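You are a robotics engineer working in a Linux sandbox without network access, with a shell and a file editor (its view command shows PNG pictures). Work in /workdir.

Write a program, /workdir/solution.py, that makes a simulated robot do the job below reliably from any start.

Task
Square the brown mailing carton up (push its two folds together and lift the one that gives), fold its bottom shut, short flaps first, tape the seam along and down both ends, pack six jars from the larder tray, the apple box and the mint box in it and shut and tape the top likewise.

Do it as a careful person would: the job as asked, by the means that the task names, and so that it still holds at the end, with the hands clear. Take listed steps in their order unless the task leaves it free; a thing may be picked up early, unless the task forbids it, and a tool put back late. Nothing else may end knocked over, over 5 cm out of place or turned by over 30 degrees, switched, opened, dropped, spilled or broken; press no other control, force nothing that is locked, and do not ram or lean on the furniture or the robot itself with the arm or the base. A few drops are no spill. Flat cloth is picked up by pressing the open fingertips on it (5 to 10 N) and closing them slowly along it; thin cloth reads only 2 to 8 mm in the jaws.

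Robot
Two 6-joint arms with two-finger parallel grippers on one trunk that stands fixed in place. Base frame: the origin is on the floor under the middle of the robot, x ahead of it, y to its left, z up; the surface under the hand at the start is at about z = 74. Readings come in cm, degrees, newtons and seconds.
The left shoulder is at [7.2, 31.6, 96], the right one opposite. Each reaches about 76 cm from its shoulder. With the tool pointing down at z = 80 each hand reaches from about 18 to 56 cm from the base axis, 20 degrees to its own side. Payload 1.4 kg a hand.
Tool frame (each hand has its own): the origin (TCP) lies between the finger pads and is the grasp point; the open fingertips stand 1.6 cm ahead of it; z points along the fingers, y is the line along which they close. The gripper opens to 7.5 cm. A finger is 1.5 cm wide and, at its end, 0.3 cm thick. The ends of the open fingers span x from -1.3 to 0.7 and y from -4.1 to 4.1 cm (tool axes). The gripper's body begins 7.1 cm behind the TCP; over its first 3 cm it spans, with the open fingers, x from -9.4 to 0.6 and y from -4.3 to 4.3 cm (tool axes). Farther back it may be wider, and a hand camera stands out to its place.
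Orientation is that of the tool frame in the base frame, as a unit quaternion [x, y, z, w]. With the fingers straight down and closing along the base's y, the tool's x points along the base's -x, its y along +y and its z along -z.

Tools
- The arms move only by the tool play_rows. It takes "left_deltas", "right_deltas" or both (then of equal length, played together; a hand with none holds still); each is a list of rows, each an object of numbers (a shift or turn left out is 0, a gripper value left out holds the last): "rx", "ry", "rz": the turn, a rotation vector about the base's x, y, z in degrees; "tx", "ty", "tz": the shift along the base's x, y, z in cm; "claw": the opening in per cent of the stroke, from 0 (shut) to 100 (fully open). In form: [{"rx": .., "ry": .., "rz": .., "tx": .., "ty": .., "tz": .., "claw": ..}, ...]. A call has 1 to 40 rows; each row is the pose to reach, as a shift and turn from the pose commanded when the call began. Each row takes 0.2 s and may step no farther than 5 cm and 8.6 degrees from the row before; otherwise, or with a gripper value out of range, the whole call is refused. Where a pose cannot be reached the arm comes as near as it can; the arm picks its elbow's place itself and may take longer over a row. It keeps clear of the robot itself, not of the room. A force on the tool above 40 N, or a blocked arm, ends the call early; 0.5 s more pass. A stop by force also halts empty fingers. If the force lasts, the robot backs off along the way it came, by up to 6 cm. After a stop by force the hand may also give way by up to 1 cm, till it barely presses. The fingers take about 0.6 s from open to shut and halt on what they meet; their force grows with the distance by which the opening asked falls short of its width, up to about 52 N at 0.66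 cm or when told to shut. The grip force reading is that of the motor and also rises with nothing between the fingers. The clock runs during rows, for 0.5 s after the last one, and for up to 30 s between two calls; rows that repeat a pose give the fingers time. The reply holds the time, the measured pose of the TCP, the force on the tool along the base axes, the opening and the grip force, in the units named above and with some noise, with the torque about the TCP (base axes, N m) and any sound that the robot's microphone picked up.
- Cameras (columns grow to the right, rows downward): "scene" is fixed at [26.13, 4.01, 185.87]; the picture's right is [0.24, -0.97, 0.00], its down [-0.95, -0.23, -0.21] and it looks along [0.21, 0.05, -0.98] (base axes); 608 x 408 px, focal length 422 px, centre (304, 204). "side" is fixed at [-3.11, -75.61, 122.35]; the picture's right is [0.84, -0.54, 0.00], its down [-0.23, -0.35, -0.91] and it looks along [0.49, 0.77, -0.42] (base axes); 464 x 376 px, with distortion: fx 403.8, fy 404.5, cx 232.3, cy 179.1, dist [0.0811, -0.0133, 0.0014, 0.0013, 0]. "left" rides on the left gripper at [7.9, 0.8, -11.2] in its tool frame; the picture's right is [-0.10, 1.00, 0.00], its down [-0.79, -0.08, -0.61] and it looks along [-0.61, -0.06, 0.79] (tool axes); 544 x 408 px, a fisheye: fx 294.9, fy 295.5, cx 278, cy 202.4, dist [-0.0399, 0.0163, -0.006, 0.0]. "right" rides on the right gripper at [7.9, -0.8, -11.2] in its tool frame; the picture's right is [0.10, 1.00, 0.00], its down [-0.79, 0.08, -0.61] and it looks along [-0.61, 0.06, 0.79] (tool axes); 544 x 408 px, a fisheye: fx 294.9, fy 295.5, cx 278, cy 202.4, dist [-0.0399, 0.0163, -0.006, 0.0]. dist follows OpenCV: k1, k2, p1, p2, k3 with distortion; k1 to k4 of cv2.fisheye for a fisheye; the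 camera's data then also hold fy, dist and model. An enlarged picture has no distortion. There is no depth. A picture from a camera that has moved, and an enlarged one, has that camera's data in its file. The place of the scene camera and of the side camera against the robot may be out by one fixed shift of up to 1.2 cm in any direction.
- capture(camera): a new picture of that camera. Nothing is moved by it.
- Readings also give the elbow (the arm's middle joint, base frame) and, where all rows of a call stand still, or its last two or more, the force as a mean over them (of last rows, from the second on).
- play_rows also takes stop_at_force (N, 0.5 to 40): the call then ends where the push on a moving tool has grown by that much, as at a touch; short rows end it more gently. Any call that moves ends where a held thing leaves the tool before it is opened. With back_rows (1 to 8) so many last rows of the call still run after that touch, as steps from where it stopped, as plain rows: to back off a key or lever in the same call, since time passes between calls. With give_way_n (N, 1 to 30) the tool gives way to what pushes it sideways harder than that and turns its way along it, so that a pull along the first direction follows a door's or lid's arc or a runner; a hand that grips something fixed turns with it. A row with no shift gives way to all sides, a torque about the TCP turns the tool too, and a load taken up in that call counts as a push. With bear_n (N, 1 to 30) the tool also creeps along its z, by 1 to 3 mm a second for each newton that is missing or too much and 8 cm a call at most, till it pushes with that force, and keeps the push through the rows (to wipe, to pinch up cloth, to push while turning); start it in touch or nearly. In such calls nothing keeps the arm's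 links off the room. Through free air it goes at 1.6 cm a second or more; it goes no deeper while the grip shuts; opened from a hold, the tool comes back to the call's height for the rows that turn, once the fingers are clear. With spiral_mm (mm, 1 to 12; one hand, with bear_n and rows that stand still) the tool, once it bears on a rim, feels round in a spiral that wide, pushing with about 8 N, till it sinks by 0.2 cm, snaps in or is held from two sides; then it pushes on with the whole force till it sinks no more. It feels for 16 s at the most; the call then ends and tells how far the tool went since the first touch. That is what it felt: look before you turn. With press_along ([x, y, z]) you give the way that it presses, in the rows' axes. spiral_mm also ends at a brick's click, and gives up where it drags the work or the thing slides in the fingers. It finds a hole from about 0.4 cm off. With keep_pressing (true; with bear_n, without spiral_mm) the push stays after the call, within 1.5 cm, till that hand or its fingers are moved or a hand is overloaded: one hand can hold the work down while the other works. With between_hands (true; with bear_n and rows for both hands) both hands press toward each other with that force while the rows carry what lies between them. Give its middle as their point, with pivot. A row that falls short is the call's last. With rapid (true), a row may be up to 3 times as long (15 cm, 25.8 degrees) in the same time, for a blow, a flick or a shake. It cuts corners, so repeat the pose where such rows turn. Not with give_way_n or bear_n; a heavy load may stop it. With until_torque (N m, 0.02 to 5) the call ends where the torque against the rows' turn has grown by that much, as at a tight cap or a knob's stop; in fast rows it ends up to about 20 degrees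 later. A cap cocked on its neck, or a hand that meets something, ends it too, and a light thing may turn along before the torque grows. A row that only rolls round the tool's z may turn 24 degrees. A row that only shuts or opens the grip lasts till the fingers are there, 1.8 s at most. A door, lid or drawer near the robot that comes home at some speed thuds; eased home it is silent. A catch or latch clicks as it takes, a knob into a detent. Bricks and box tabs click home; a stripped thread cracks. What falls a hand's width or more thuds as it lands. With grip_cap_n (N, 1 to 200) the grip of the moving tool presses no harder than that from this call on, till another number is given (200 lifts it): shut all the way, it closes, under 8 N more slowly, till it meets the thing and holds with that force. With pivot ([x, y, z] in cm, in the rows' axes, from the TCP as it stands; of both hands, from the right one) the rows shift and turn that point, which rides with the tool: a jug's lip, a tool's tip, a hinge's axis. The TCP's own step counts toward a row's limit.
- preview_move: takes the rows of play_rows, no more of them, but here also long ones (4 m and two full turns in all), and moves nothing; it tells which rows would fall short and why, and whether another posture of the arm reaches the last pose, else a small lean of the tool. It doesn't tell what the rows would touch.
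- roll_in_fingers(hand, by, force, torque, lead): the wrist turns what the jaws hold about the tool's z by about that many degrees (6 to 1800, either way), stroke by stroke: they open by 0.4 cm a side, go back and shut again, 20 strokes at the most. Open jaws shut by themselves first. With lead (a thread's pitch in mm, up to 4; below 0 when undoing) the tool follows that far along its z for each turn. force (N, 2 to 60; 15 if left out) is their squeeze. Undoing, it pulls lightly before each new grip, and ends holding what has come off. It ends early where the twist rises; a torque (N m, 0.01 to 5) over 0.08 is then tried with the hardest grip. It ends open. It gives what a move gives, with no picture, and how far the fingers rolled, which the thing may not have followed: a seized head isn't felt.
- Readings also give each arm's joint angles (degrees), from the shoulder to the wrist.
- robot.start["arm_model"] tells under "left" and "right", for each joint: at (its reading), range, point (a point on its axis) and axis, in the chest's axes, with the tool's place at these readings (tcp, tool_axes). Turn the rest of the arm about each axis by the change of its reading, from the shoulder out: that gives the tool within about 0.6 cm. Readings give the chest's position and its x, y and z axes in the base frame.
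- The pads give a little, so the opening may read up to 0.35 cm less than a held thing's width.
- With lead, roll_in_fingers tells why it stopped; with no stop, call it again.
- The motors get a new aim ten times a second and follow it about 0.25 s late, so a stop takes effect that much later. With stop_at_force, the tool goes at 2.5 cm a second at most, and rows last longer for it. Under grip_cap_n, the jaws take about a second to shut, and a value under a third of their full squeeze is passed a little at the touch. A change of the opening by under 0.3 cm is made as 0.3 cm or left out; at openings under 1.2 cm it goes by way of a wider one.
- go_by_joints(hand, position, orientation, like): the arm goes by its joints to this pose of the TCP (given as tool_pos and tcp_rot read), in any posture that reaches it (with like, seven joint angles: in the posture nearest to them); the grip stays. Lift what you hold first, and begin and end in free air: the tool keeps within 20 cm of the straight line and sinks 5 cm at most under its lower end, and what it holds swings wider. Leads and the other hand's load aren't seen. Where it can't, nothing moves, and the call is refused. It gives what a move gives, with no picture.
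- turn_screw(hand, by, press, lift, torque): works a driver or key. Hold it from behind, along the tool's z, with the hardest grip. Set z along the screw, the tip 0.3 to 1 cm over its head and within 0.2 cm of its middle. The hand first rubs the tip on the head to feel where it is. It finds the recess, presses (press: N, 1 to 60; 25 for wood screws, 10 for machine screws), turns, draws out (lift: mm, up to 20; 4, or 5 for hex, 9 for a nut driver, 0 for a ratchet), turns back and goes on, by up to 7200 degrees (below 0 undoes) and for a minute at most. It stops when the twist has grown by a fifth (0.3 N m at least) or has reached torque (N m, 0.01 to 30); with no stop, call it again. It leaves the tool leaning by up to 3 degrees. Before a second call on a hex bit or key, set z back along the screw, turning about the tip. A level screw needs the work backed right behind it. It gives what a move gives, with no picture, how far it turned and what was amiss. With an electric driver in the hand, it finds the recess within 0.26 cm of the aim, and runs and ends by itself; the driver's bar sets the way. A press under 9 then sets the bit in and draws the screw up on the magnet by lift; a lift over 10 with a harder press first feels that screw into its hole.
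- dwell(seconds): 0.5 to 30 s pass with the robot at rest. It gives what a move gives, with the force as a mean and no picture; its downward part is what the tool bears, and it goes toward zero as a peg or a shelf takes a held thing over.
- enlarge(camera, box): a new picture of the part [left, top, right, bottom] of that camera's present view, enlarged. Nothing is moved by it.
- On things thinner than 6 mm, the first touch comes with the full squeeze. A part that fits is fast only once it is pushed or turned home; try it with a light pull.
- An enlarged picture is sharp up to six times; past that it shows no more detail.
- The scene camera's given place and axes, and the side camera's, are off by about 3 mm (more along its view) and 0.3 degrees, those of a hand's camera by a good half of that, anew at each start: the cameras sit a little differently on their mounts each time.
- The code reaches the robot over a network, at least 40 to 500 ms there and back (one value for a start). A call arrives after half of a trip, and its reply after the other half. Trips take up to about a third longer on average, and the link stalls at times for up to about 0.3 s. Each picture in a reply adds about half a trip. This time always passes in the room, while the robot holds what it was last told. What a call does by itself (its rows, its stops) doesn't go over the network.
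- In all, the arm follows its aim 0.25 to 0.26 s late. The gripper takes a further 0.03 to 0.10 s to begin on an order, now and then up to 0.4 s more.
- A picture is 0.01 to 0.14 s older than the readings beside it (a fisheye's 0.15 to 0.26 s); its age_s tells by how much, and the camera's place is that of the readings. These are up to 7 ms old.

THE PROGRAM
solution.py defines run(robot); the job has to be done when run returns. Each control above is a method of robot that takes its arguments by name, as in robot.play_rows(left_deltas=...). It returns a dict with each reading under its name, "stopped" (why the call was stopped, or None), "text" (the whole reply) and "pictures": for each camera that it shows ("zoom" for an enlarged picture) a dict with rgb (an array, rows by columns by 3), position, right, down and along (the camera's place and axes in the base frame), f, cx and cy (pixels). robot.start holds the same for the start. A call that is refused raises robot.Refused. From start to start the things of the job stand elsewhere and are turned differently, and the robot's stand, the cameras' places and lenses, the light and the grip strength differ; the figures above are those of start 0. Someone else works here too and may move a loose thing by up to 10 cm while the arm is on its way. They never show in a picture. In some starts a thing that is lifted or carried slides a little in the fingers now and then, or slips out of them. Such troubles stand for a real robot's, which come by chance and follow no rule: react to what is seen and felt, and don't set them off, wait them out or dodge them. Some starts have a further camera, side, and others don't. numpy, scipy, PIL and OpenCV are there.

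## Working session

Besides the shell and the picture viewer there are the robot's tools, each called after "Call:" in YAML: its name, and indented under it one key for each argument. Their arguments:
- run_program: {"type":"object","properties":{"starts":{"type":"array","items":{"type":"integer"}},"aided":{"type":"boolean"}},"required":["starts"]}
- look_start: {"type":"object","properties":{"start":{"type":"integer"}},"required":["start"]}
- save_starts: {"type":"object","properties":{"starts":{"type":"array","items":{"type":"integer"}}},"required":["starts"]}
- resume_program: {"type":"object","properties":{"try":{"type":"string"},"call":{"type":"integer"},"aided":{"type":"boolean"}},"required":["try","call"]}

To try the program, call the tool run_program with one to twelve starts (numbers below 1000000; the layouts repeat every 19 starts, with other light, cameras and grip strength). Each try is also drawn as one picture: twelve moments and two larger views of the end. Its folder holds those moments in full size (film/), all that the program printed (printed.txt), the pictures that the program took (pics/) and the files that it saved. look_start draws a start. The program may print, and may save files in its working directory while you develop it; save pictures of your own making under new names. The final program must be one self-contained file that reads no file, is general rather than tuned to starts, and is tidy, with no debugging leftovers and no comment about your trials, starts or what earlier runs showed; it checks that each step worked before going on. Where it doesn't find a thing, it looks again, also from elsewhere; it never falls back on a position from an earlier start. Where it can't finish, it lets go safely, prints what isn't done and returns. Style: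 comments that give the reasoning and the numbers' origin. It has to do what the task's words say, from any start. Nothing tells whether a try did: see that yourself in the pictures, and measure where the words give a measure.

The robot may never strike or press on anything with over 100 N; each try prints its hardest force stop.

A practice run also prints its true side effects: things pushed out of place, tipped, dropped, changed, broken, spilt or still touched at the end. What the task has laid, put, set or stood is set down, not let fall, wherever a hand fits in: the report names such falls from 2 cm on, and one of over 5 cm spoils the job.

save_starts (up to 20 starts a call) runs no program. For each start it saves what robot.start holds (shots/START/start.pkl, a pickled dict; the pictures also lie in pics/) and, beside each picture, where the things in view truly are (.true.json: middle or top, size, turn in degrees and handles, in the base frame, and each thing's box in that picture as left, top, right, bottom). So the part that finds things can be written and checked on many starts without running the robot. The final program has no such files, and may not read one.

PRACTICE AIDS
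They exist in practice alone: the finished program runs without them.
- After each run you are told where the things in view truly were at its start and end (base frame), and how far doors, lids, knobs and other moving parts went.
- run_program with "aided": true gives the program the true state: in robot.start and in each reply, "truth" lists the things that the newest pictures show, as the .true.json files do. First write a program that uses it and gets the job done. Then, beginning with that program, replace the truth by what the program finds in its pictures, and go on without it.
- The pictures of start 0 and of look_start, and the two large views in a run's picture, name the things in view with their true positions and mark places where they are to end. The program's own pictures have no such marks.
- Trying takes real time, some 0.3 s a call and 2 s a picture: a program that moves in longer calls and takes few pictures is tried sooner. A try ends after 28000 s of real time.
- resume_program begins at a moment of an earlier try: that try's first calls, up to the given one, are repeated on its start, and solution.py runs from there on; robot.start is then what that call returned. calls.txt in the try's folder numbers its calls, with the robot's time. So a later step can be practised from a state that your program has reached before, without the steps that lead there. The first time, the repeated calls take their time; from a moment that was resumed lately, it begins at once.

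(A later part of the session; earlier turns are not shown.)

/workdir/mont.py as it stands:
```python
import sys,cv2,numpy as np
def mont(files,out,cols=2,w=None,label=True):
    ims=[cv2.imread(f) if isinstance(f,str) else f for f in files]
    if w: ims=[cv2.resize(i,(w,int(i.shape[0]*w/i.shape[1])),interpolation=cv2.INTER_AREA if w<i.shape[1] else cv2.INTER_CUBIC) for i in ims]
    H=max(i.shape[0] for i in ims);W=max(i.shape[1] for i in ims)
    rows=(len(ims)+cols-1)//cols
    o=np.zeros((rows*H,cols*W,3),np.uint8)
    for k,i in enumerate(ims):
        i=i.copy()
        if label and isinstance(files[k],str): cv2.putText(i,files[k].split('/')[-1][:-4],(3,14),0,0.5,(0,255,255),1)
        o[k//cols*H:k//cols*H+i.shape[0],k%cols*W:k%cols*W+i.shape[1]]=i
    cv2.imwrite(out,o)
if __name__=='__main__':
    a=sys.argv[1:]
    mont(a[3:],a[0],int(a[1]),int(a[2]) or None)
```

```bash
cd /workdir && cat src/h_bench.py
```

```text
# ------------------------------------------------------------ handling things

PARK = {s: Pose((14, 56 * hand_sign(s), 98), down(60 * hand_sign(s))) for s in SIDES}
READY = {s: Pose((27, 42 * hand_sign(s), 100), down(20 * hand_sign(s), 15)) for s in SIDES}
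BOXES = {"apple box": "red", "mint box": "green"}


class Bench:
    """What stands on the bench, and the handling of single things."""

    def __init__(self, robot):
        self.rig = Rig(robot)
        self.things = self.rig.obstacles
        self.in_hand = {}

    @property
    def carton(self):
        return self.things["carton"]

    def loose(self, kind=Thing):
        return [t for t in self.things.values() if isinstance(t, kind)]

    # ---- looking

    def map(self):
        bench = map_bench(self.rig)
        middle = bench.seen & (np.abs(bench.points[..., 1]) < 45) & (np.abs(bench.points[..., 0] - 55) < 20)
        bench.wood = self.rig.wood["scene"] = wood_tint(bench.rgb[middle])
        return bench

    def survey(self):
        rig = self.rig
        rig.move(**PARK, step=4.5, turn=8.2)
        bench = self.map()
        inside = np.abs(find_flat_carton(bench).inv()(bench.points))
        calibrate(rig, bench, bench.seen & ((inside[..., 0] > FLAT_WIDE / 2 + 3) | (inside[..., 1] > FLAT_LONG / 2 + 3)))
        self.corner = vec(*find_bench_edges(bench))
        # The instruction card stands at the back of the bench, 52 cm or more behind its edge.
        self.things["card"] = Block(Pose((self.corner[0] + 57, 0, TABLE)), (10, 200, 70))
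        rig.move(**PARK, step=4.5, turn=8.2)
        self.take_stock(self.map())

    def support(self, points):
        """How far these points are inside the bench's front edge and right end."""
        return np.min(np.atleast_2d(points)[:, :2] - self.corner)

    def on_bench(self, point, depth=56):
        """The things of the job stand within 50 cm of the bench's edge and 112 cm of its right end; a fall may add 6."""
        return self.support(point) > 0 and np.all(point[:2] < self.corner + (depth, depth + 62))

    def take_stock(self, bench):
        """Finds the things of the job on a map of the bench, and what that doesn't show from the hands."""
        def find(things, floor=TABLE, others=()):
            poses, middle = [], vec(*self.corner + (25, 56), TABLE)
            for view, near, half in itertools.chain([(bench, middle, 56)], self.wide_views(middle)):
                for _, pose in things[0].rests[0].sightings(view, near, half, floor, others):
                    if self.on_bench(pose.p, 50) and all(np.linalg.norm(pose.p - p.p) > 3 for p in poses):
                        poses.append(pose)
                if len(poses) >= len(things):
                    break
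            else:
                raise Failed("cannot find the " + things[-1].name)
            for thing, pose in zip(things, poses):
                self.things[thing.name], thing.pose = thing, pose
            return things

        self.things["carton"] = tube(find_flat_carton(bench), FLAT)
        gun = find([Gun("tape gun")])
        places_ = [jar.centre for jar in find([Jar("jar %d" % k) for k in range(1, 7)], TABLE + TRAY_FLOOR, gun)]
        low, high = np.min(places_, 0)[:2], np.max(places_, 0)[:2]
        self.things["tray"] = Block(Pose((*(low + high) / 2, TABLE + 0.7)), (*high - low + 10, 1.4))
        for name, colour in BOXES.items():
            find([Box(name, colour)], TABLE, gun)

    def over_carton(self, point):
        return not self.carton.lying and np.all(np.abs(self.carton.pose.inv()(point)[:2]) < (HALF_LONG, HALF_WIDE))

    def in_carton(self, point):
        return self.over_carton(point) and self.carton.height == ON_BOTTOM and self.carton.angles[FIRST] < 30

    def in_tray(self, point):
        """How far a point is inside the tray's rim."""
        tray = self.things["tray"]
        return np.min((tray.half - np.abs(tray.pose.inv()(point)))[:2])

    def floor_under(self, point):
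        if self.over_carton(point):
            return TABLE + (FLOOR if self.in_carton(point) else self.carton.height + 0.25)
        return TABLE + TRAY_FLOOR * (self.in_tray(point) > 0)

    def search(self, thing, view, near, half, fallen=False):
        """Where a view shows a thing within half cm of a place, not counting the others: None if it doesn't."""
        others = [t for t in self.loose() if t is not thing and not t.fallen]
        hidden = [t for t in others if fallen or not isinstance(t, type(thing))]
        floor, fits = TABLE if fallen else self.floor_under(near), []
        for rest in thing.rests if fallen else [thing.rest]:
            for score, pose in rest.sightings(view, near, half, floor, hidden, [thing.pose] * (not fallen), self.on_bench):
                centre = pose(thing.middle)
                if self.on_bench(centre) and all(np.linalg.norm(centre - t.centre) > 3 for t in others):
                    # Of the poses that look the same, the one nearest to the last; and on the surface that is there.
                    turn = rotvec(thing.pose.R @ pose.R.T)[2] * (rest is thing.rest)
                    pose = pose.turned(EZ, rest.period * round(turn / rest.period) if rest.period else turn, centre)
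                    sight = centre - view.pose.p
                    fits.append((score, pose.shifted(sight / sight[2] * (self.floor_under(centre) - floor))))
        self.note("fits", thing.name, [(round(float(s), 2), p(thing.middle).round(1).tolist()) for s, p in fits[:6]])
        return max(fits, key=lambda f: f[0] if fallen else -change(f[1], thing.pose), default=(0, None))[1]

    def clear_view(self, poses):
        for side, arm in self.rig.arms.items():
            if not arm.push.any():
                self.rig.travel(side, poses[side])

    def wide_views(self, near):
        """Views of the bench with the place that each is searched round: from above, then from a hand held high."""
        self.clear_view(PARK)
        yield self.map(), vec(*self.corner + (25, 56), TABLE), 62
        for point in [near] + [vec(self.corner[0] + x, y, TABLE) for x in (28, 12) for y in (-55, -20, 20, 50)]:
            side = SIDES[int(point[1] < 0)]
            toward = heading(point - vec(6, 30 * hand_sign(side), 0))
            self.make_way(side)
            self.rig.travel(side, eased(side, Pose((*(point - 8 * level(toward))[:2], 101), down(toward))), 100)
            yield self.rig.look(side), point, 28

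    def refind(self, thing, side=None):
        """Looks where a thing is now, and tells how far it has moved: from the hand over it, else from above with the
        hands out of the way, and at last all over the bench, in whatever way it may lie."""
        rig, found = self.rig, None
        if side and not thing.fallen:
            found = self.search(thing, rig.look(side), thing.centre, 7)
        if found is None and not thing.fallen:
            self.clear_view(READY)
            found = self.search(thing, rig.close_up(thing.centre, 26), thing.centre, 20)
        if found is None:
            thing.fallen = True
            found = next(filter(None, (self.search(thing, *view, True) for view in self.wide_views(thing.centre))), None)
        if found is None:
            raise Failed("cannot find the " + thing.name)
        moved, thing.pose, thing.fallen = change(thing.pose, found), found, False
        return moved

    # ---- room

    def margins(self, work, ignore=()):
        """One by one: the support, the room to the joint limits (4 degrees count as 1 cm), and the distance to other things."""
        if len(work.feet):
            yield self.support(work.feet)
        for side, pose, _ in work.holds:
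            yield self.rig.arms[side].room(pose) / 4
            yield own_room(side, pose)
        others = [thing for name, thing in self.things.items() if name not in ignore]
        for balls in itertools.chain(work.shapes, (arm_and_hand(*hold) for hold in work.holds)):
            yield min(thing.distance(balls) for thing in others)

    def opening(self, thing, grip, pose):
        """The claw for going round a thing; there is little room in the carton."""
        return claw_for(thing.jaws(grip) + (1.2 if self.in_carton(pose(thing.middle)) else 3))

    def reach(self, side, thing, grip, pose=None):
        """The margins for taking a thing by a grip, or for setting it down so at another place."""
        pose = pose or thing.pose
        hold, claw = pose @ grip, self.opening(thing, grip, pose)
        hand = placed(hold, hand_shape(round(STROKE * claw / 100, 1)))
        yield 5 * (np.min(hand[:, 2] - hand[:, 3]) - TABLE)       # half a centimetre over the bench is ample
        holds = [hold, hold.shifted(HOVER * EZ)] + [backed_off(hold, HOVER)] * underhand(hold)
        yield from self.margins(Work([(side, pose, claw) for pose in holds], [], []), (thing.name, "tray", "bench"))

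    def handiest(self, side, thing, grips, pose=None):
        """The first of these grips that is handy, or else the best one; and its margin."""
        return best(grips, lambda g: self.reach(side, thing, g, pose), 1.0)

    def free_places(self, thing, rests, count=40):
        """Poses in which a thing would have room on the bench or on the tray, the nearest first."""
        others = [t for name, t in self.things.items() if name not in (thing.name, "tray", "bench")]
        radius = np.linalg.norm(thing.balls[:, :3] - thing.middle, axis=1).max()
        near = Pose((min(thing.centre[0], 42), thing.centre[1], TABLE))
        points = (p.p for p in places(np.arange(20, 61, 3), np.arange(-60, 61, 3), [0], near))
        points = (p for p in points if self.support(p) > 5 and abs(self.in_tray(p)) > 3.2 and not self.over_carton(p)
                  and min(t.distance(np.array([[*p + 3 * EZ, min(radius, 6)]])) for t in others) > 1.5)
        for point in itertools.islice(points, count):
            for rest, yaw in itertools.product(rests, range(0, 360, 30)):
                pose = place(*point[:2], yaw, self.floor_under(point)) @ rest.pose
                if min(t.distance(thing.shape(pose)) for t in others) > 1.5:
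                    yield pose

    # ---- taking and putting

    def take(self, side, thing, grips):
        """Lifts a thing by the first grip that is handy, and tells which that was; None if there is none."""
        rig, arm, rest, misses = self.rig, self.rig.arms[side], thing.rest, 0
        for _ in range(6):
            grip, margin = self.handiest(side, thing, grips)
            if margin < 0.4 or thing.rest is not rest:
                return None
            claw, above = self.opening(thing, grip, thing.pose), backed_off(thing.pose @ grip, HOVER)
            rig.travel(side, above, claw)
            # A gun on edge is placed better by the scene camera than by the hand's slanting view.
            if not isinstance(rest, Askew) and self.refind(thing, side) > 1.2:
                continue
            hold = thing.pose @ grip
            rig.travel(side, above, claw)
            rig.move(**{side: backed_off(hold, 3.5)}, step=2)
            if not rig.move(**{side: hold}, step=1, hold=1, stop_at_force=18):
                rig.move(**{side: hold}, claw=0, hold=2, grip_cap_n=thing.squeeze)
                if abs(arm.gap - thing.jaws(grip)) < 0.6:
                    thing.home = thing.home or thing.pose
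                    self.in_hand[side] = self.things.pop(thing.name), grip
                    arm.carry(thing.shape(grip.inv()), grip.inv()(thing.middle), thing.weight, arm.gap)
                    rig.move(**{side: hold.shifted(HOVER * EZ)}, step=2)
                    return grip
            rig.move(**{side: arm.aim}, claw=claw, hold=1, grip_cap_n=200)
            rig.move(**{side: backed_off(hold, HOVER)}, step=2)
            thing.fallen, misses = True, misses + 1
            if misses == 2:
                break
            self.refind(thing)
        raise Failed("cannot get hold of the " + thing.name)

    def lower(self, side, hold):
        """Sinks a held thing to just over its place; tells whether it got there, or nearly so if it hangs lower than it did."""
        touched = self.rig.move(**{side: hold.shifted(0.8 * EZ)}, step=1.5, stop_at_force=14)
        return not touched or self.rig.arms[side].at.p[2] - hold.p[2] < self.in_hand[side][0].slack

    def let_go(self, side, pose, opening=2.0):
        """Stands the held thing down from just over its place, opens the fingers and lifts them off it."""
        rig, arm = self.rig, self.rig.arms[side]
        thing, grip = self.in_hand.pop(side)
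        hold = pose @ grip
        arm.carry()
        self.things[thing.name], thing.pose = thing, pose
        thing.fallen = isinstance(thing.rest, Askew)      # it may go over from there
        # Heights are known to 0.35 cm; the arm yields by that much at about 6 N.
        hold = Pose((*hold.p[:2], max(hold.p[2] - 0.3, arm.aim.p[2] - (0.2 if arm.adrift else 1.1))), hold.R)
        rig.move(**{side: hold}, step=0.5, hold=1)
        rig.move(**{side: arm.aim}, claw=claw_for(thing.jaws(grip) + opening), hold=2, grip_cap_n=200)
        rig.move(**{side: backed_off(hold, 3)}, step=2)

    def put(self, side, pose, anyhow=False):
        """Sets the held thing down at a pose; anyhow, on whatever it meets there."""
        thing, grip = self.in_hand[side]
        hold, self.rig.arms[side].held = pose @ grip, thing.shape(grip.inv())
        self.rig.travel(side, hold.shifted(HOVER * EZ))
        if not self.lower(side, hold) and not anyhow:
            raise Failed("something is in the way of the " + thing.name)
        self.let_go(side, pose)
        self.rig.move(**{side: backed_off(self.rig.arms[side].aim, HOVER - 3)})

    def usable(self, thing, pose, holds=None):
        """Those of the holds (side, grip), or of all that there are, by which a thing can be handled at this pose."""
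        holds = itertools.product(SIDES, thing.grips()) if holds is None else holds
        return (hold for hold in holds if all(m > 0.5 for m in self.reach(hold[0], thing, hold[1], pose)))

    def make_way(self, side):
        """Takes the other hand aside, unless it holds something down."""
        other = SIDES[side == "left"]
        if not self.rig.arms[other].push.any():
            self.rig.travel(other, READY[other])

    def drag(self, thing):
        """Rubber fingertips on a thing hold better than it does on the bench: draws it to where it can be gripped."""
        def room(shift):
            yield self.support(thing.centre + shift) - 3
            yield from self.margins(Work([], [thing.shape(thing.pose.shifted(t * shift)) for t in (0.4, 0.7, 1)], []), (thing.name, "bench"))
            # Toward the middle of the arms' reach, and where there is a choice of grips.
            choice = len(list(itertools.islice(self.usable(thing, thing.pose.shifted(0.8 * shift), holds), 6)))
            yield 1 - abs((thing.centre + shift)[0] - 40) / 40 + choice / 4

        def margins(hold):
            side, first = hold
            yield from self.margins(Work([(side, first.shifted(d), 0) for d in (0 * EZ, shift, 4 * EZ)], [], []), (thing.name,))
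            yield 2 * thing.distance(arm_and_hand(side, first.shifted(2 * EZ), 0))

        rig, holds = self.rig, list(itertools.product(SIDES, thing.grips()))
        shift, spare = best((d * level(h) for d in (6, 10, 14, 18) for h in range(0, 360, 15)), room)
        (side, first), margin = best(((side, tip_at(thing.top, down(toward + roll, lean, toward))) for lean in range(0, 61, 10)
                                      for side in SIDES for toward in range(-90, 91, 30) for roll in (0, 45, -45, 90, -90)), margins)
        self.note("drag", thing.name, side, thing.top, shift, first.R[:, 2], margin)
        if margin < 0.5 or spare < -1:
            raise Failed("the %s is out of reach" % thing.name)
        self.make_way(side)
        rig.travel(side, first.shifted(4 * EZ), 0)
        rig.move(**{side: first.shifted(2 * EZ)}, step=1)
        first = first.shifted((rig.feel({side: first.shifted(0.8 * EZ)}, most=2.3).get(side, -2) + 0.8) * EZ)
        # Twice its weight, and the 2.5 N that the joints' friction takes.
        press = min(2 * thing.weight + 2.5, 7)
        rig.move(**{side: first}, push=-press * EZ, rows=2)
        thing.home, thing.pose, thing.fallen = thing.home or thing.pose, thing.pose.shifted(shift), True
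        rig.move(**{side: first.shifted(shift)}, push=(2.5 + press / 2) * unit(shift) - press * EZ, step=1)
        rig.move(**{side: first.shifted(shift + 5 * EZ)}, push=0)
        self.refind(thing)

    def shift(self, thing, goals):
        """Moves a thing to one of these poses; or else to a place where it can be gripped anew to get there."""
        def best_move(poses):
            return best(((pose, hold) for pose in poses for hold in now), lambda m: itertools.chain(
                self.reach(m[1][0], thing, m[1][1], m[0]), self.reach(m[1][0], thing, m[1][1])), 1.2)

        now = list(self.usable(thing, thing.pose))
        move, margin = best_move(goals)
        if now and margin <= 0.5:
            last = list({h: 0 for goal in goals[::1 + len(goals) // 12] for h in self.usable(thing, goal)})
            rests = list(dict.fromkeys([*thing.rests[:2], thing.rest]))
            move, margin = best_move(p for p in self.free_places(thing, rests) if any(self.usable(thing, p, last)))
        self.note("shift", thing.name, len(now), margin, move and (move[1][0], move[0](thing.middle).round(1), move[0].R[2].round(1)))
        if margin <= 0.5:
            return self.drag(thing)
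        pose, (side, grip) = move
        self.make_way(side)
        if self.take(side, thing, [grip]):
            self.put(side, pose)
        if thing.fallen:
            self.refind(thing)

    def bring(self, thing, goal):
        for _ in range(5):
            if change(thing.pose, goal) <= 2:
                return
            self.shift(thing, [goal])
        raise Failed("the %s cannot be brought to its place" % thing.name)

    def fetch(self, side, thing, grips):
        """Lifts a thing by one of these grips; if it lies on its side or too far off, it is first set down anew."""
        for _ in range(6):
            grip = thing.rest is thing.rests[0] and self.take(side, thing, grips)
            if grip:
                return grip
            goals = (p for p in self.free_places(thing, thing.rests[:1]) if self.handiest(side, thing, grips, p)[1] > 0.9)
            self.shift(thing, list(itertools.islice(goals, 200)))
        raise Failed("the %s is out of reach" % thing.name)

    def right_gun(self, gun):
        """Brings the gun to lie on its plate within reach. Set down at up to 50 degrees from that, it goes over by itself;
        from its hub it gets there by way of standing on its roll and roller."""
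        def roomy(pose):
            return any(all(m > 2 for m in self.reach(side, gun, grip, pose)) for side in SIDES for grip in (HANDLE_GRIPS[0], TAPE_GRIP))

        for _ in range(9):
            self.note("right gun", gun.pose(HUB), gun.pose.R[2])
            if gun.rest is gun.rests[0] and any(self.usable(gun, gun.pose)):
                return
            flat = list(filter(roomy, self.free_places(gun, gun.rests[:1], 60)))
            goals = [tilted(pose, angle) for angle in (0, 22, 36, 50) for pose in flat]
            if gun.pose.R[2, 2] < -0.4:
                goals += self.free_places(gun, [Askew(ON_ROLL[1])], 60)
            self.shift(gun, goals)
        raise Failed("the tape gun cannot be laid on its plate")

    def withdraw(self, side):
        """Frees a hand and takes it clear. What it still holds is set down; what it has lost is noted as fallen."""
        rig, arm = self.rig, self.rig.arms[side]
        arm.contact = TIP
        if side in self.in_hand and arm.jaws and not arm.lost_load():
            thing, grip = self.in_hand[side]
            thing.pose = arm.at @ grip.inv()
            rig.move(**{side: arm.aim.shifted(2 * EZ)}, push=0, step=1)
            pose, margin = best(self.free_places(thing, thing.rests), lambda p: self.reach(side, thing, grip, p), 1.2)
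            self.put(side, pose if margin > 0.4 else thing.home, anyhow=True)
        elif side in self.in_hand:
            thing, grip = self.in_hand.pop(side)
            self.things[thing.name], thing.fallen = thing, True
            thing.pose = place(*(arm.at @ grip.inv()).p[:2], 0) @ thing.rests[0].pose
        pinching = arm.gap > 0.15 and arm.claw < 1
        arm.carry()
        if pinching or arm.adrift or arm.push.any():
            rig.move(**{side: arm.aim}, claw=claw_for(arm.gap + 1.2) if pinching else None, push=0, rows=3, grip_cap_n=200)
            # Flaps spring up round the fingers that leave them, so over the carton the hand rises till it is clear of any.
            tip, rise = arm.at(TIP), 2.5
            if "carton" in self.things and self.over_carton(tip):
                rise = max(rise, TABLE + self.carton.height + HINGE_TO_EDGE + 1.5 - tip[2])
            rig.move(**{side: eased(side, arm.aim.shifted(rise * EZ), room=2)}, step=1, hold=1)
            arm.catch_up()
        rig.travel(side, READY[side])
```

```bash
cd /workdir && A=runs/094_start245/pics; B=runs/094_start252/pics; C=runs/094_start248/pics; python3 mont.py m1.png 4 420 $A/203_right.png $A/212_right.png $A/219_right.png $A/343_left.png $A/355_zoom.png $A/358_scene.png $A/367_left.png $C/481_right.png $C/489_right.png $C/499_right.png $B/329_left.png $B/341_zoom.png $B/344_scene.png $B/351_left.png $B/462_zoom.png $B/468_zoom.png $B/472_zoom.png $B/476_zoom.png $B/480_zoom.png $B/488_right.png
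```

```text
(no output)
```

View /workdir/m1.png

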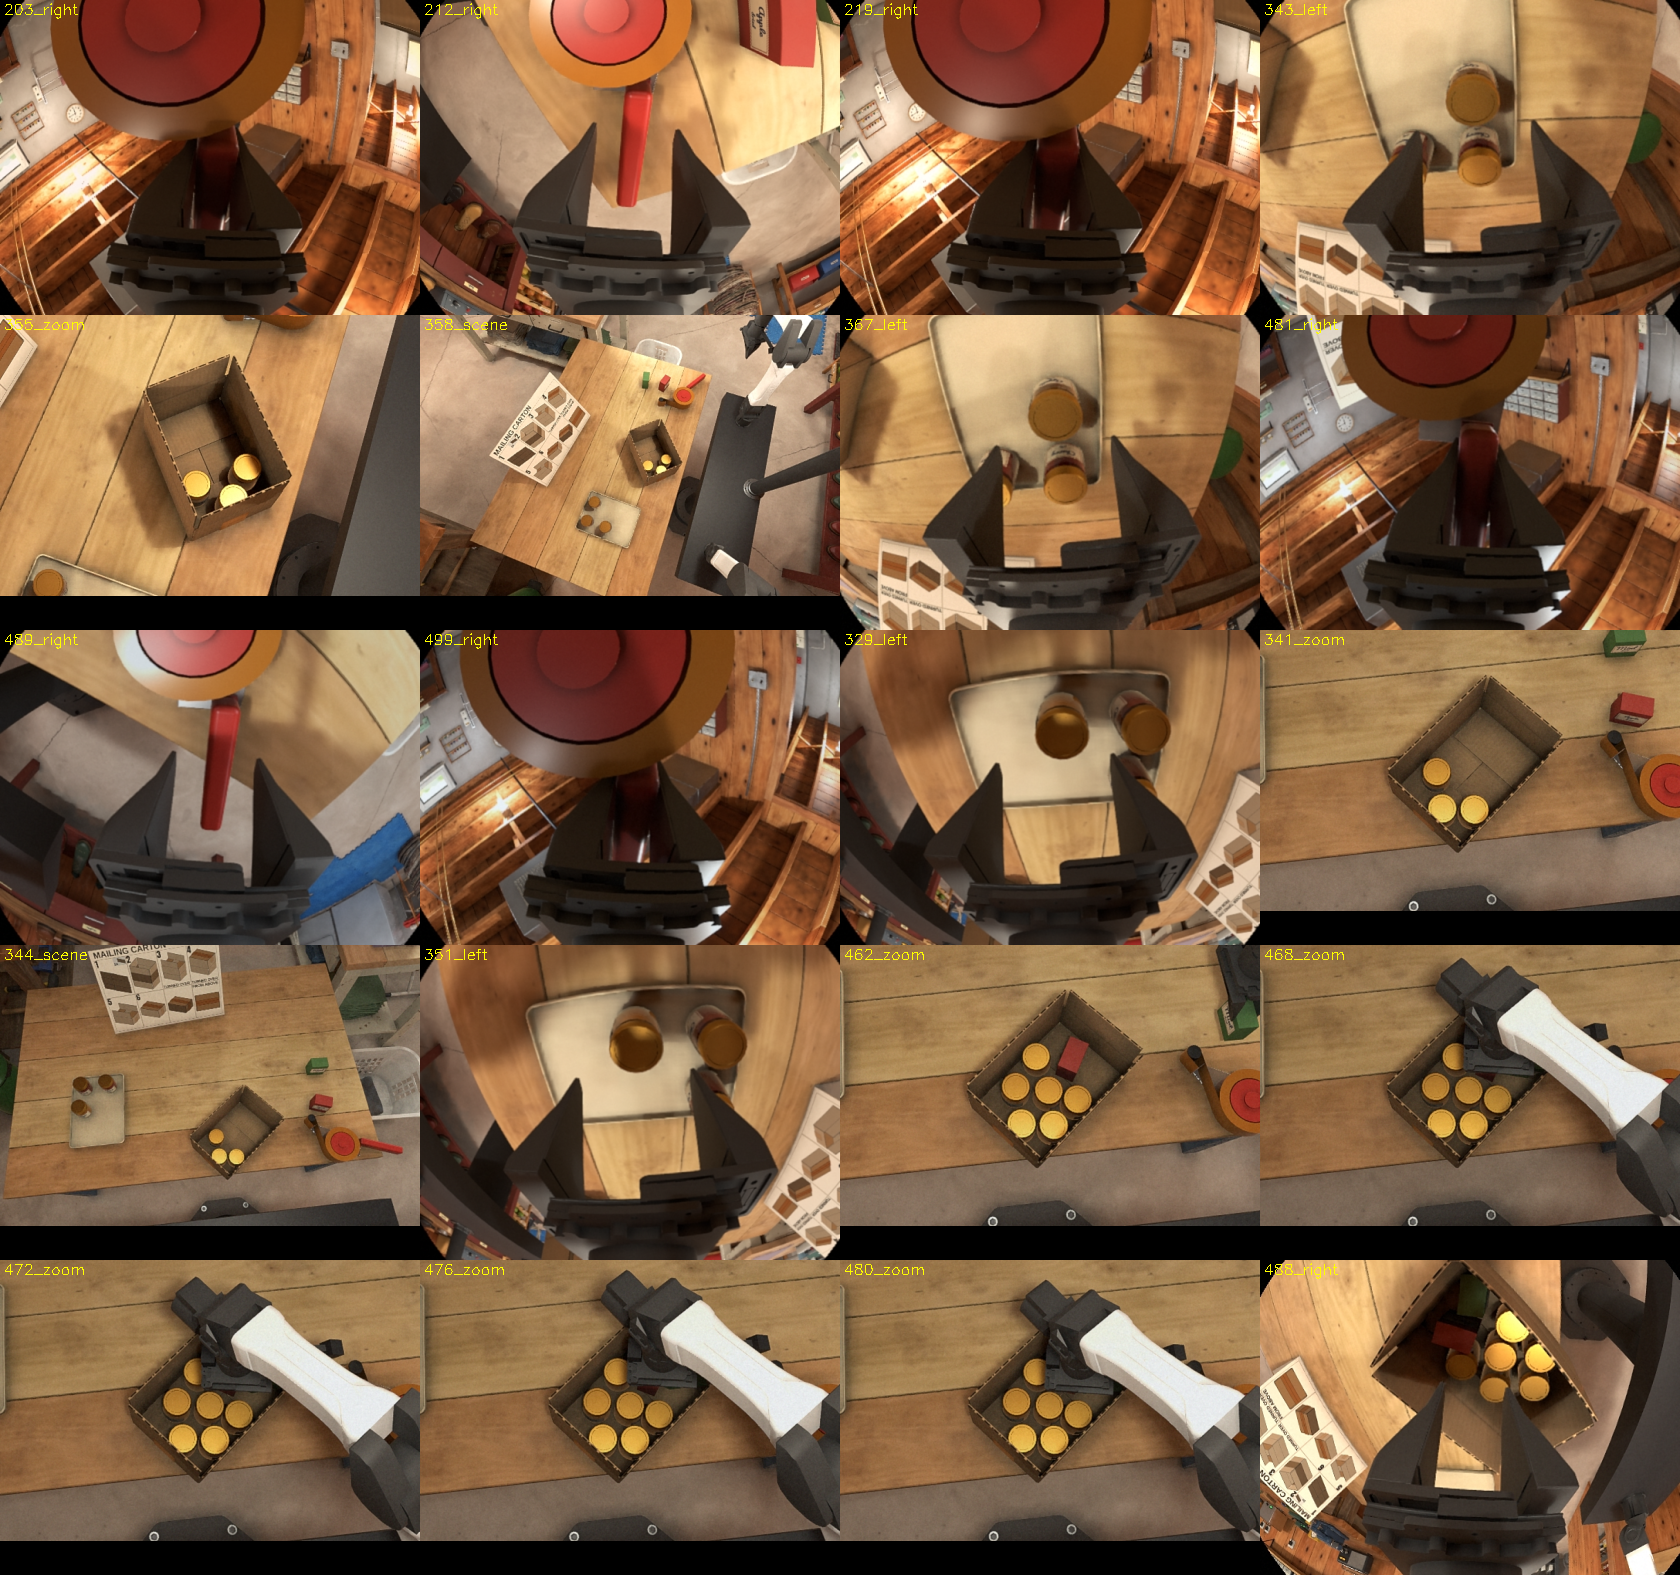

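```bash
cd /workdir && cat exp/all.py build.sh final.sh log.sh mis.sh && ./build.sh exp/all.py && wc -l solution.py
```

```text
def run(robot):
    resume(robot,99)
#!/bin/bash
# build.sh exp/file.py : dev build
cd /workdir; cat src/[a-z]_*.py src/dev.py $1 > solution.py; python3 -m py_compile solution.py
#!/bin/bash
# final.sh [out] : the tidy build, without the development notes
cd /workdir; out=${1:-solution.py}
cat src/[a-i]_*.py | grep -v '\.note(' > $out; python3 -m py_compile $out && (python3 -m pyflakes $out 2>/dev/null; wc -l $out)
#!/bin/bash
# log.sh run [from-regex] [n]
grep -v "^CHECK\|^corner\| fits " runs/$1/log.txt | sed 's/array(//g; s/play_rows STOPPED: stopped in//; s/np.float64//g; s/the force on the tool //; s/ F \[.*//; s/  */ /g; s/\[ /[/g; s/ \]/]/g; s/None/_/g' | cut -c1-${4:-160} | sed -n "/${2:-=====}/,\$p" | head -${3:-150}
#!/bin/bash
for d in runs/$1_*; do echo "== $(basename $d)"; grep "MISHAP\|FAILED\|thud\|blocked\|strip False\|LIMIT.* room -[0-9][0-9]\|passed its\|leant.*[0-9][0-9] N\|Traceback" $d/log.txt | sed 's/play_rows STOPPED: stopped in//; s/  */ /g' | cut -c1-${2:-90} | awk '{k=$0; sub(/^ ?\[[0-9]+\] ([0-9]+s )?/,"",k); if(k!=p)print; p=k}' | head -${3:-12}; done
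3081 solution.py
```

Call:
run_program:
  starts: [251,252,253,245]

```text
start 251: the program ran to its end; ended at 1294 s after 564 calls; force stops 1, the hardest at 40 N; side effects: none; picture: runs/095_start251/film.png
truly, at the start (base frame, cm): brown mailing carton middle [46.8, -1.4, 74.2], turned -110.0 degrees; jar middle [54.5, 17.3, 77.7], turned -99.0 degrees; brown mailing carton inside top [42.8, 0.0, 81.8], turned -110.0 degrees; jar middle [54.5, 25.7, 77.7], turned -81.0 degrees; jar middle [62.4, 17.3, 77.7], turned -81.0 degrees; jar middle [62.4, 25.7, 77.7], turned -90.0 degrees; jar middle [46.6, 25.7, 77.7], turned -99.0 degrees; jar middle [46.6, 17.3, 77.7], turned -90.0 degrees; apple box middle [48.8, -52.2, 77.6], turned -100.0 degrees; mint box middle [63.3, -55.7, 77.6], turned -74.0 degrees; brown mailing carton back bottom flap middle [33.6, -12.6, 75.1], turned to 0.0 degrees (shut 90.0, open 0.0); brown mailing carton right bottom flap middle [32.7, -16.0, 74.4], turned to -0.0 degrees (shut 90.0, open 0.0); brown mailing carton back wall middle [41.7, -15.5, 75.1], turned to 178.0 degrees (shut 90.0, open 0.0); brown mailing carton right wall middle [40.5, -18.9, 74.4], turned to 2.0 degrees (shut 90.0, open 0.0); brown mailing carton front bottom flap middle [38.7, 1.5, 74.2], turned to 0.0 degrees (shut 90.0, open 0.0); brown mailing carton back top flap middle [49.8, -18.5, 75.1], turned to 0.0 degrees (shut 90.0, open 0.0)
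truly, at the end (base frame, cm): brown mailing carton middle [46.5, 3.1, 79.0], turned -50.0 degrees; jar middle [34.4, -1.3, 78.0], turned -39.0 degrees; brown mailing carton inside top [40.6, -1.8, 74.8], turned -50.0 degrees; jar middle [34.9, 3.6, 78.0], turned -161.0 degrees; jar middle [41.4, 4.2, 78.0], turned -80.0 degrees; jar middle [39.9, -1.1, 77.6], turned 143.0 degrees; jar middle [44.9, -0.4, 77.8], turned 110.0 degrees; jar middle [38.2, -5.8, 77.8], turned -53.0 degrees; apple box middle [47.6, -6.0, 78.3], turned -47.0 degrees; mint box middle [42.3, -10.0, 78.3], turned -101.0 degrees; red tape gun middle [55.7, -36.0, 76.9], turned -9.0 degrees; brown mailing carton back wall middle [35.0, -7.1, 79.0], turned to 91.5 degrees (shut 90.0, open 0.0); brown mailing carton back top flap middle [37.9, -4.6, 83.8], turned to 90.3 degrees (shut 90.0, open 0.0); brown mailing carton left wall middle [33.5, 6.6, 79.0], turned to 88.5 degrees (shut 90.0, open 0.0); brown mailing carton right top flap middle [45.4, -7.7, 83.4], turned to 90.0 degrees (shut 90.0, open 0.0); brown mailing carton left top flap middle [36.0, 3.7, 83.4], turned to 90.0 degrees (shut 90.0, open 0.0)
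truly, parts that move: brown mailing carton back bottom flap turns from 90 (shut) to 0 (open) degrees: 0 at the start, -11.1 to 90.3 on the way, 90 at the end; brown mailing carton right bottom flap turns from 90 (shut) to 0 (open) degrees: -0 at the start, -0 to 108.4 on the way, 89.7 at the end; brown mailing carton back wall turns from 90 (shut) to 0 (open) degrees: 178 at the start, 45 to 178 on the way, 91.5 at the end; brown mailing carton right wall turns from 90 (shut) to 0 (open) degrees: 2 at the start, 2 to 135 on the way, 88.5 at the end; brown mailing carton front bottom flap turns from 90 (shut) to 0 (open) degrees: 0 at the start, -0.7 to 90.3 on the way, 90 at the end; brown mailing carton back top flap turns from 90 (shut) to 0 (open) degrees: 0 at the start, -1.2 to 90.3 on the way, 90.3 at the end; brown mailing carton right top flap turns from 90 (shut) to 0 (open) degrees: -0 at the start, -0 to 100.8 on the way, 90 at the end; brown mailing carton left bottom flap turns from 90 (shut) to 0 (open) degrees: 0 at the start, 0 to 103.7 on the way, 89.7 at the end
DONE up to 18

start 252: the program ran to its end; ended at 1035 s after 523 calls; force stops 0; side effects: none; picture: runs/095_start252/film.png
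truly, at the start (base frame, cm): jar middle [62.4, 45.7, 77.7], turned -90.0 degrees; brown mailing carton inside top [45.4, 19.0, 81.8], turned -90.0 degrees; jar middle [54.5, 45.7, 77.7], turned -81.0 degrees; jar middle [46.6, 45.7, 77.7], turned -99.0 degrees; jar middle [54.5, 37.3, 77.7], turned -99.0 degrees; jar middle [46.6, 37.3, 77.7], turned -90.0 degrees; jar middle [62.4, 37.3, 77.7], turned -81.0 degrees; apple box middle [47.6, -33.5, 77.6], turned -109.0 degrees; mint box middle [61.1, -35.3, 77.6], turned -93.0 degrees; brown mailing carton back bottom flap middle [40.9, 4.0, 75.1], turned to 0.0 degrees (shut 90.0, open 0.0); brown mailing carton right bottom flap middle [41.3, 0.5, 74.4], turned to -0.0 degrees (shut 90.0, open 0.0); brown mailing carton left bottom flap middle [41.4, 22.5, 74.8], turned to 0.0 degrees (shut 90.0, open 0.0); brown mailing carton front bottom flap middle [41.0, 19.0, 74.2], turned to 0.0 degrees (shut 90.0, open 0.0); brown mailing carton back wall middle [49.6, 4.0, 75.1], turned to 178.0 degrees (shut 90.0, open 0.0); brown mailing carton left wall middle [49.6, 22.5, 74.8], turned to 2.0 degrees (shut 90.0, open 0.0); larder tray middle [54.5, 41.5, 74.7], turned -90.0 degrees
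truly, at the end (base frame, cm): brown mailing carton middle [45.5, 0.9, 79.0], turned -50.0 degrees; jar middle [33.0, -3.9, 78.0], turned -38.0 degrees; brown mailing carton inside top [39.6, -4.0, 74.8], turned -50.0 degrees; jar middle [33.6, 1.6, 78.0], turned -159.0 degrees; jar middle [39.8, 1.7, 78.0], turned -86.0 degrees; jar middle [38.7, -3.8, 77.8], turned -86.0 degrees; jar middle [44.3, -2.8, 77.9], turned 143.0 degrees; jar middle [36.8, -8.5, 77.8], turned -44.0 degrees; apple box middle [46.6, -8.2, 78.3], turned -47.0 degrees; mint box middle [41.4, -12.2, 78.3], turned -101.0 degrees; larder tray middle [54.5, 41.5, 74.7], turned -90.0 degrees; brown mailing carton back wall middle [34.1, -9.4, 79.0], turned to 92.6 degrees (shut 90.0, open 0.0); brown mailing carton back top flap middle [37.0, -6.9, 83.8], turned to 90.3 degrees (shut 90.0, open 0.0); brown mailing carton right top flap middle [44.4, -10.0, 83.4], turned to 90.0 degrees (shut 90.0, open 0.0); brown mailing carton right wall middle [46.9, -12.9, 79.0], turned to 87.4 degrees (shut 90.0, open 0.0); brown mailing carton right bottom flap middle [44.4, -10.0, 74.5], turned to 89.7 degrees (shut 90.0, open 0.0)
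truly, parts that move: brown mailing carton back bottom flap turns from 90 (shut) to 0 (open) degrees: 0 at the start, -10.9 to 90.3 on the way, 90 at the end; brown mailing carton right bottom flap turns from 90 (shut) to 0 (open) degrees: -0 at the start, -0 to 108.7 on the way, 89.7 at the end; brown mailing carton left bottom flap turns from 90 (shut) to 0 (open) degrees: 0 at the start, 0 to 107.4 on the way, 89.7 at the end; brown mailing carton front bottom flap turns from 90 (shut) to 0 (open) degrees: 0 at the start, -1.4 to 90.3 on the way, 90 at the end; brown mailing carton back wall turns from 90 (shut) to 0 (open) degrees: 178 at the start, 45 to 178 on the way, 92.6 at the end; brown mailing carton left wall turns from 90 (shut) to 0 (open) degrees: 2 at the start, 2 to 98.6 on the way, 87.4 at the end; brown mailing carton left top flap turns from 90 (shut) to 0 (open) degrees: 0 at the start, -0.5 to 99.2 on the way, 90 at the end; brown mailing carton front top flap turns from 90 (shut) to 0 (open) degrees: 0 at the start, -11.4 to 90.3 on the way, 90.3 at the end
DONE up to 18

start 253: the program ran to its end; ended at 1258 s after 609 calls; force stops 0; side effects: none; picture: runs/095_start253/film.png
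truly, at the start (base frame, cm): brown mailing carton middle [42.8, -9.6, 74.2], turned -96.0 degrees; jar middle [49.5, 25.7, 77.7], turned -81.0 degrees; brown mailing carton inside top [38.6, -9.1, 81.9], turned -96.0 degrees; jar middle [49.5, 17.3, 77.7], turned -99.0 degrees; jar middle [57.4, 17.3, 77.7], turned -81.0 degrees; jar middle [41.6, 17.3, 77.7], turned -90.0 degrees; jar middle [41.6, 25.7, 77.7], turned -99.0 degrees; jar middle [57.4, 25.7, 77.7], turned -90.0 degrees; apple box middle [43.9, -52.3, 77.6], turned -83.0 degrees; mint box middle [55.2, -54.7, 77.6], turned -69.0 degrees; brown mailing carton back bottom flap middle [32.6, -23.5, 75.1], turned to 0.0 degrees (shut 90.0, open 0.0); brown mailing carton front bottom flap middle [34.2, -8.6, 74.2], turned to 0.0 degrees (shut 90.0, open 0.0); brown mailing carton left bottom flap middle [35.0, -5.2, 74.9], turned to 0.0 degrees (shut 90.0, open 0.0); brown mailing carton back wall middle [41.1, -24.5, 75.1], turned to 178.0 degrees (shut 90.0, open 0.0); brown mailing carton left wall middle [43.2, -6.1, 74.9], turned to 2.0 degrees (shut 90.0, open 0.0); brown mailing carton back top flap middle [49.7, -25.4, 75.1], turned to 0.2 degrees (shut 90.0, open 0.0)
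truly, at the end (base frame, cm): brown mailing carton middle [44.2, 1.2, 79.0], turned -52.0 degrees; jar middle [32.0, -3.2, 78.0], turned -42.0 degrees; brown mailing carton inside top [38.2, -3.6, 74.8], turned -52.0 degrees; jar middle [32.9, 2.4, 78.0], turned -161.0 degrees; jar middle [38.9, 2.3, 78.0], turned -101.0 degrees; jar middle [38.1, -3.3, 77.6], turned -127.0 degrees; jar middle [43.0, -2.1, 77.8], turned -109.0 degrees; jar middle [35.6, -7.5, 77.8], turned -39.0 degrees; apple box middle [45.2, -8.3, 78.3], turned 132.0 degrees; mint box middle [39.7, -11.8, 78.3], turned -102.0 degrees; brown mailing carton right top flap middle [42.8, -9.5, 83.4], turned to 90.0 degrees (shut 90.0, open 0.0); brown mailing carton back wall middle [32.3, -8.6, 79.0], turned to 91.0 degrees (shut 90.0, open 0.0); red tape gun middle [56.4, -34.6, 76.9], turned -3.0 degrees; brown mailing carton back top flap middle [35.3, -6.2, 83.8], turned to 90.3 degrees (shut 90.0, open 0.0); larder tray middle [49.5, 21.5, 74.7], turned -90.0 degrees; brown mailing carton right wall middle [45.2, -12.4, 79.0], turned to 89.0 degrees (shut 90.0, open 0.0)
truly, parts that move: brown mailing carton back bottom flap turns from 90 (shut) to 0 (open) degrees: 0 at the start, -10.7 to 90.3 on the way, 90 at the end; brown mailing carton front bottom flap turns from 90 (shut) to 0 (open) degrees: 0 at the start, -0.4 to 90.3 on the way, 90 at the end; brown mailing carton left bottom flap turns from 90 (shut) to 0 (open) degrees: 0 at the start, 0 to 99 on the way, 89.7 at the end; brown mailing carton back wall turns from 90 (shut) to 0 (open) degrees: 178 at the start, 45 to 178 on the way, 91 at the end; brown mailing carton left wall turns from 90 (shut) to 0 (open) degrees: 2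 at the start, 2 to 100.6 on the way, 89 at the end; brown mailing carton back top flap turns from 90 (shut) to 0 (open) degrees: 0.2 at the start, -1.3 to 90.3 on the way, 90.3 at the end; brown mailing carton right wall turns from 90 (shut) to 0 (open) degrees: 2 at the start, 2 to 135 on the way, 89 at the end; brown mailing carton right bottom flap turns from 90 (shut) to 0 (open) degrees: -0 at the start, -0 to 104.1 on the way, 89.7 at the end
DONE up to 18

start 245: the program ran to its end; ended at 1017 s after 542 calls; force stops 0; side effects: none; picture: runs/095_start245/film.png
truly, at the start (base frame, cm): brown mailing carton middle [41.9, 4.4, 74.2], turned -64.0 degrees; jar middle [49.5, 27.3, 77.7], turned -99.0 degrees; brown mailing carton inside top [38.1, 2.5, 81.8], turned -64.0 degrees; jar middle [41.6, 35.7, 77.7], turned -99.0 degrees; jar middle [49.5, 35.7, 77.7], turned -81.0 degrees; jar middle [57.4, 35.7, 77.7], turned -90.0 degrees; jar middle [57.4, 27.3, 77.7], turned -81.0 degrees; jar middle [41.6, 27.3, 77.7], turned -90.0 degrees; apple box middle [46.9, -43.6, 77.6], turned -105.0 degrees; mint box middle [56.9, -42.1, 77.6], turned -77.0 degrees; brown mailing carton front bottom flap middle [34.2, 0.5, 74.2], turned to 0.0 degrees (shut 90.0, open 0.0); brown mailing carton left bottom flap middle [33.0, 3.9, 74.8], turned to 0.0 degrees (shut 90.0, open 0.0); brown mailing carton back bottom flap middle [40.8, -12.9, 75.1], turned to 0.0 degrees (shut 90.0, open 0.0); brown mailing carton right bottom flap middle [42.7, -15.9, 74.4], turned to -0.0 degrees (shut 90.0, open 0.0); brown mailing carton left wall middle [40.4, 7.5, 74.8], turned to 2.0 degrees (shut 90.0, open 0.0); brown mailing carton back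 wall middle [48.6, -9.1, 75.1], turned to 178.0 degrees (shut 90.0, open 0.0)
truly, at the end (base frame, cm): brown mailing carton middle [45.9, 2.5, 79.0], turned -51.0 degrees; jar middle [33.6, -2.2, 78.0], turned -39.0 degrees; brown mailing carton inside top [39.9, -2.3, 74.8], turned -51.0 degrees; jar middle [34.4, 3.5, 78.0], turned -161.0 degrees; jar middle [40.9, 3.4, 78.0], turned -119.0 degrees; jar middle [39.4, -1.9, 77.6], turned -126.0 degrees; jar middle [44.6, -1.2, 77.9], turned -117.0 degrees; jar middle [37.5, -6.5, 77.8], turned 56.0 degrees; apple box middle [46.9, -7.3, 78.3], turned -47.0 degrees; mint box middle [41.7, -11.2, 78.3], turned 78.0 degrees; larder tray middle [49.5, 31.5, 74.7], turned -90.0 degrees; red tape gun middle [53.5, -28.6, 76.9], turned -9.0 degrees; brown mailing carton back wall middle [34.4, -7.7, 79.0], turned to 92.6 degrees (shut 90.0, open 0.0); brown mailing carton right top flap middle [44.7, -8.4, 83.4], turned to 90.0 degrees (shut 90.0, open 0.0); brown mailing carton back top flap middle [37.3, -5.3, 83.8], turned to 90.3 degrees (shut 90.0, open 0.0); brown mailing carton left wall middle [33.1, 6.1, 79.0], turned to 87.4 degrees (shut 90.0, open 0.0)
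truly, parts that move: brown mailing carton front bottom flap turns from 90 (shut) to 0 (open) degrees: 0 at the start, -1.4 to 90.3 on the way, 90 at the end; brown mailing carton left bottom flap turns from 90 (shut) to 0 (open) degrees: 0 at the start, 0 to 107.7 on the way, 89.7 at the end; brown mailing carton back bottom flap turns from 90 (shut) to 0 (open) degrees: 0 at the start, -12.9 to 90.4 on the way, 90 at the end; brown mailing carton right bottom flap turns from 90 (shut) to 0 (open) degrees: -0 at the start, -0 to 110.7 on the way, 89.7 at the end; brown mailing carton left wall turns from 90 (shut) to 0 (open) degrees: 2 at the start, 2 to 101.9 on the way, 87.4 at the end; brown mailing carton back wall turns from 90 (shut) to 0 (open) degrees: 178 at the start, 45 to 178 on the way, 92.6 at the end; brown mailing carton right wall turns from 90 (shut) to 0 (open) degrees: 2 at the start, 2 to 135 on the way, 87.4 at the end; brown mailing carton left top flap turns from 90 (shut) to 0 (open) degrees: 0 at the start, 0 to 98.2 on the way, 90 at the end
DONE up to 18
```

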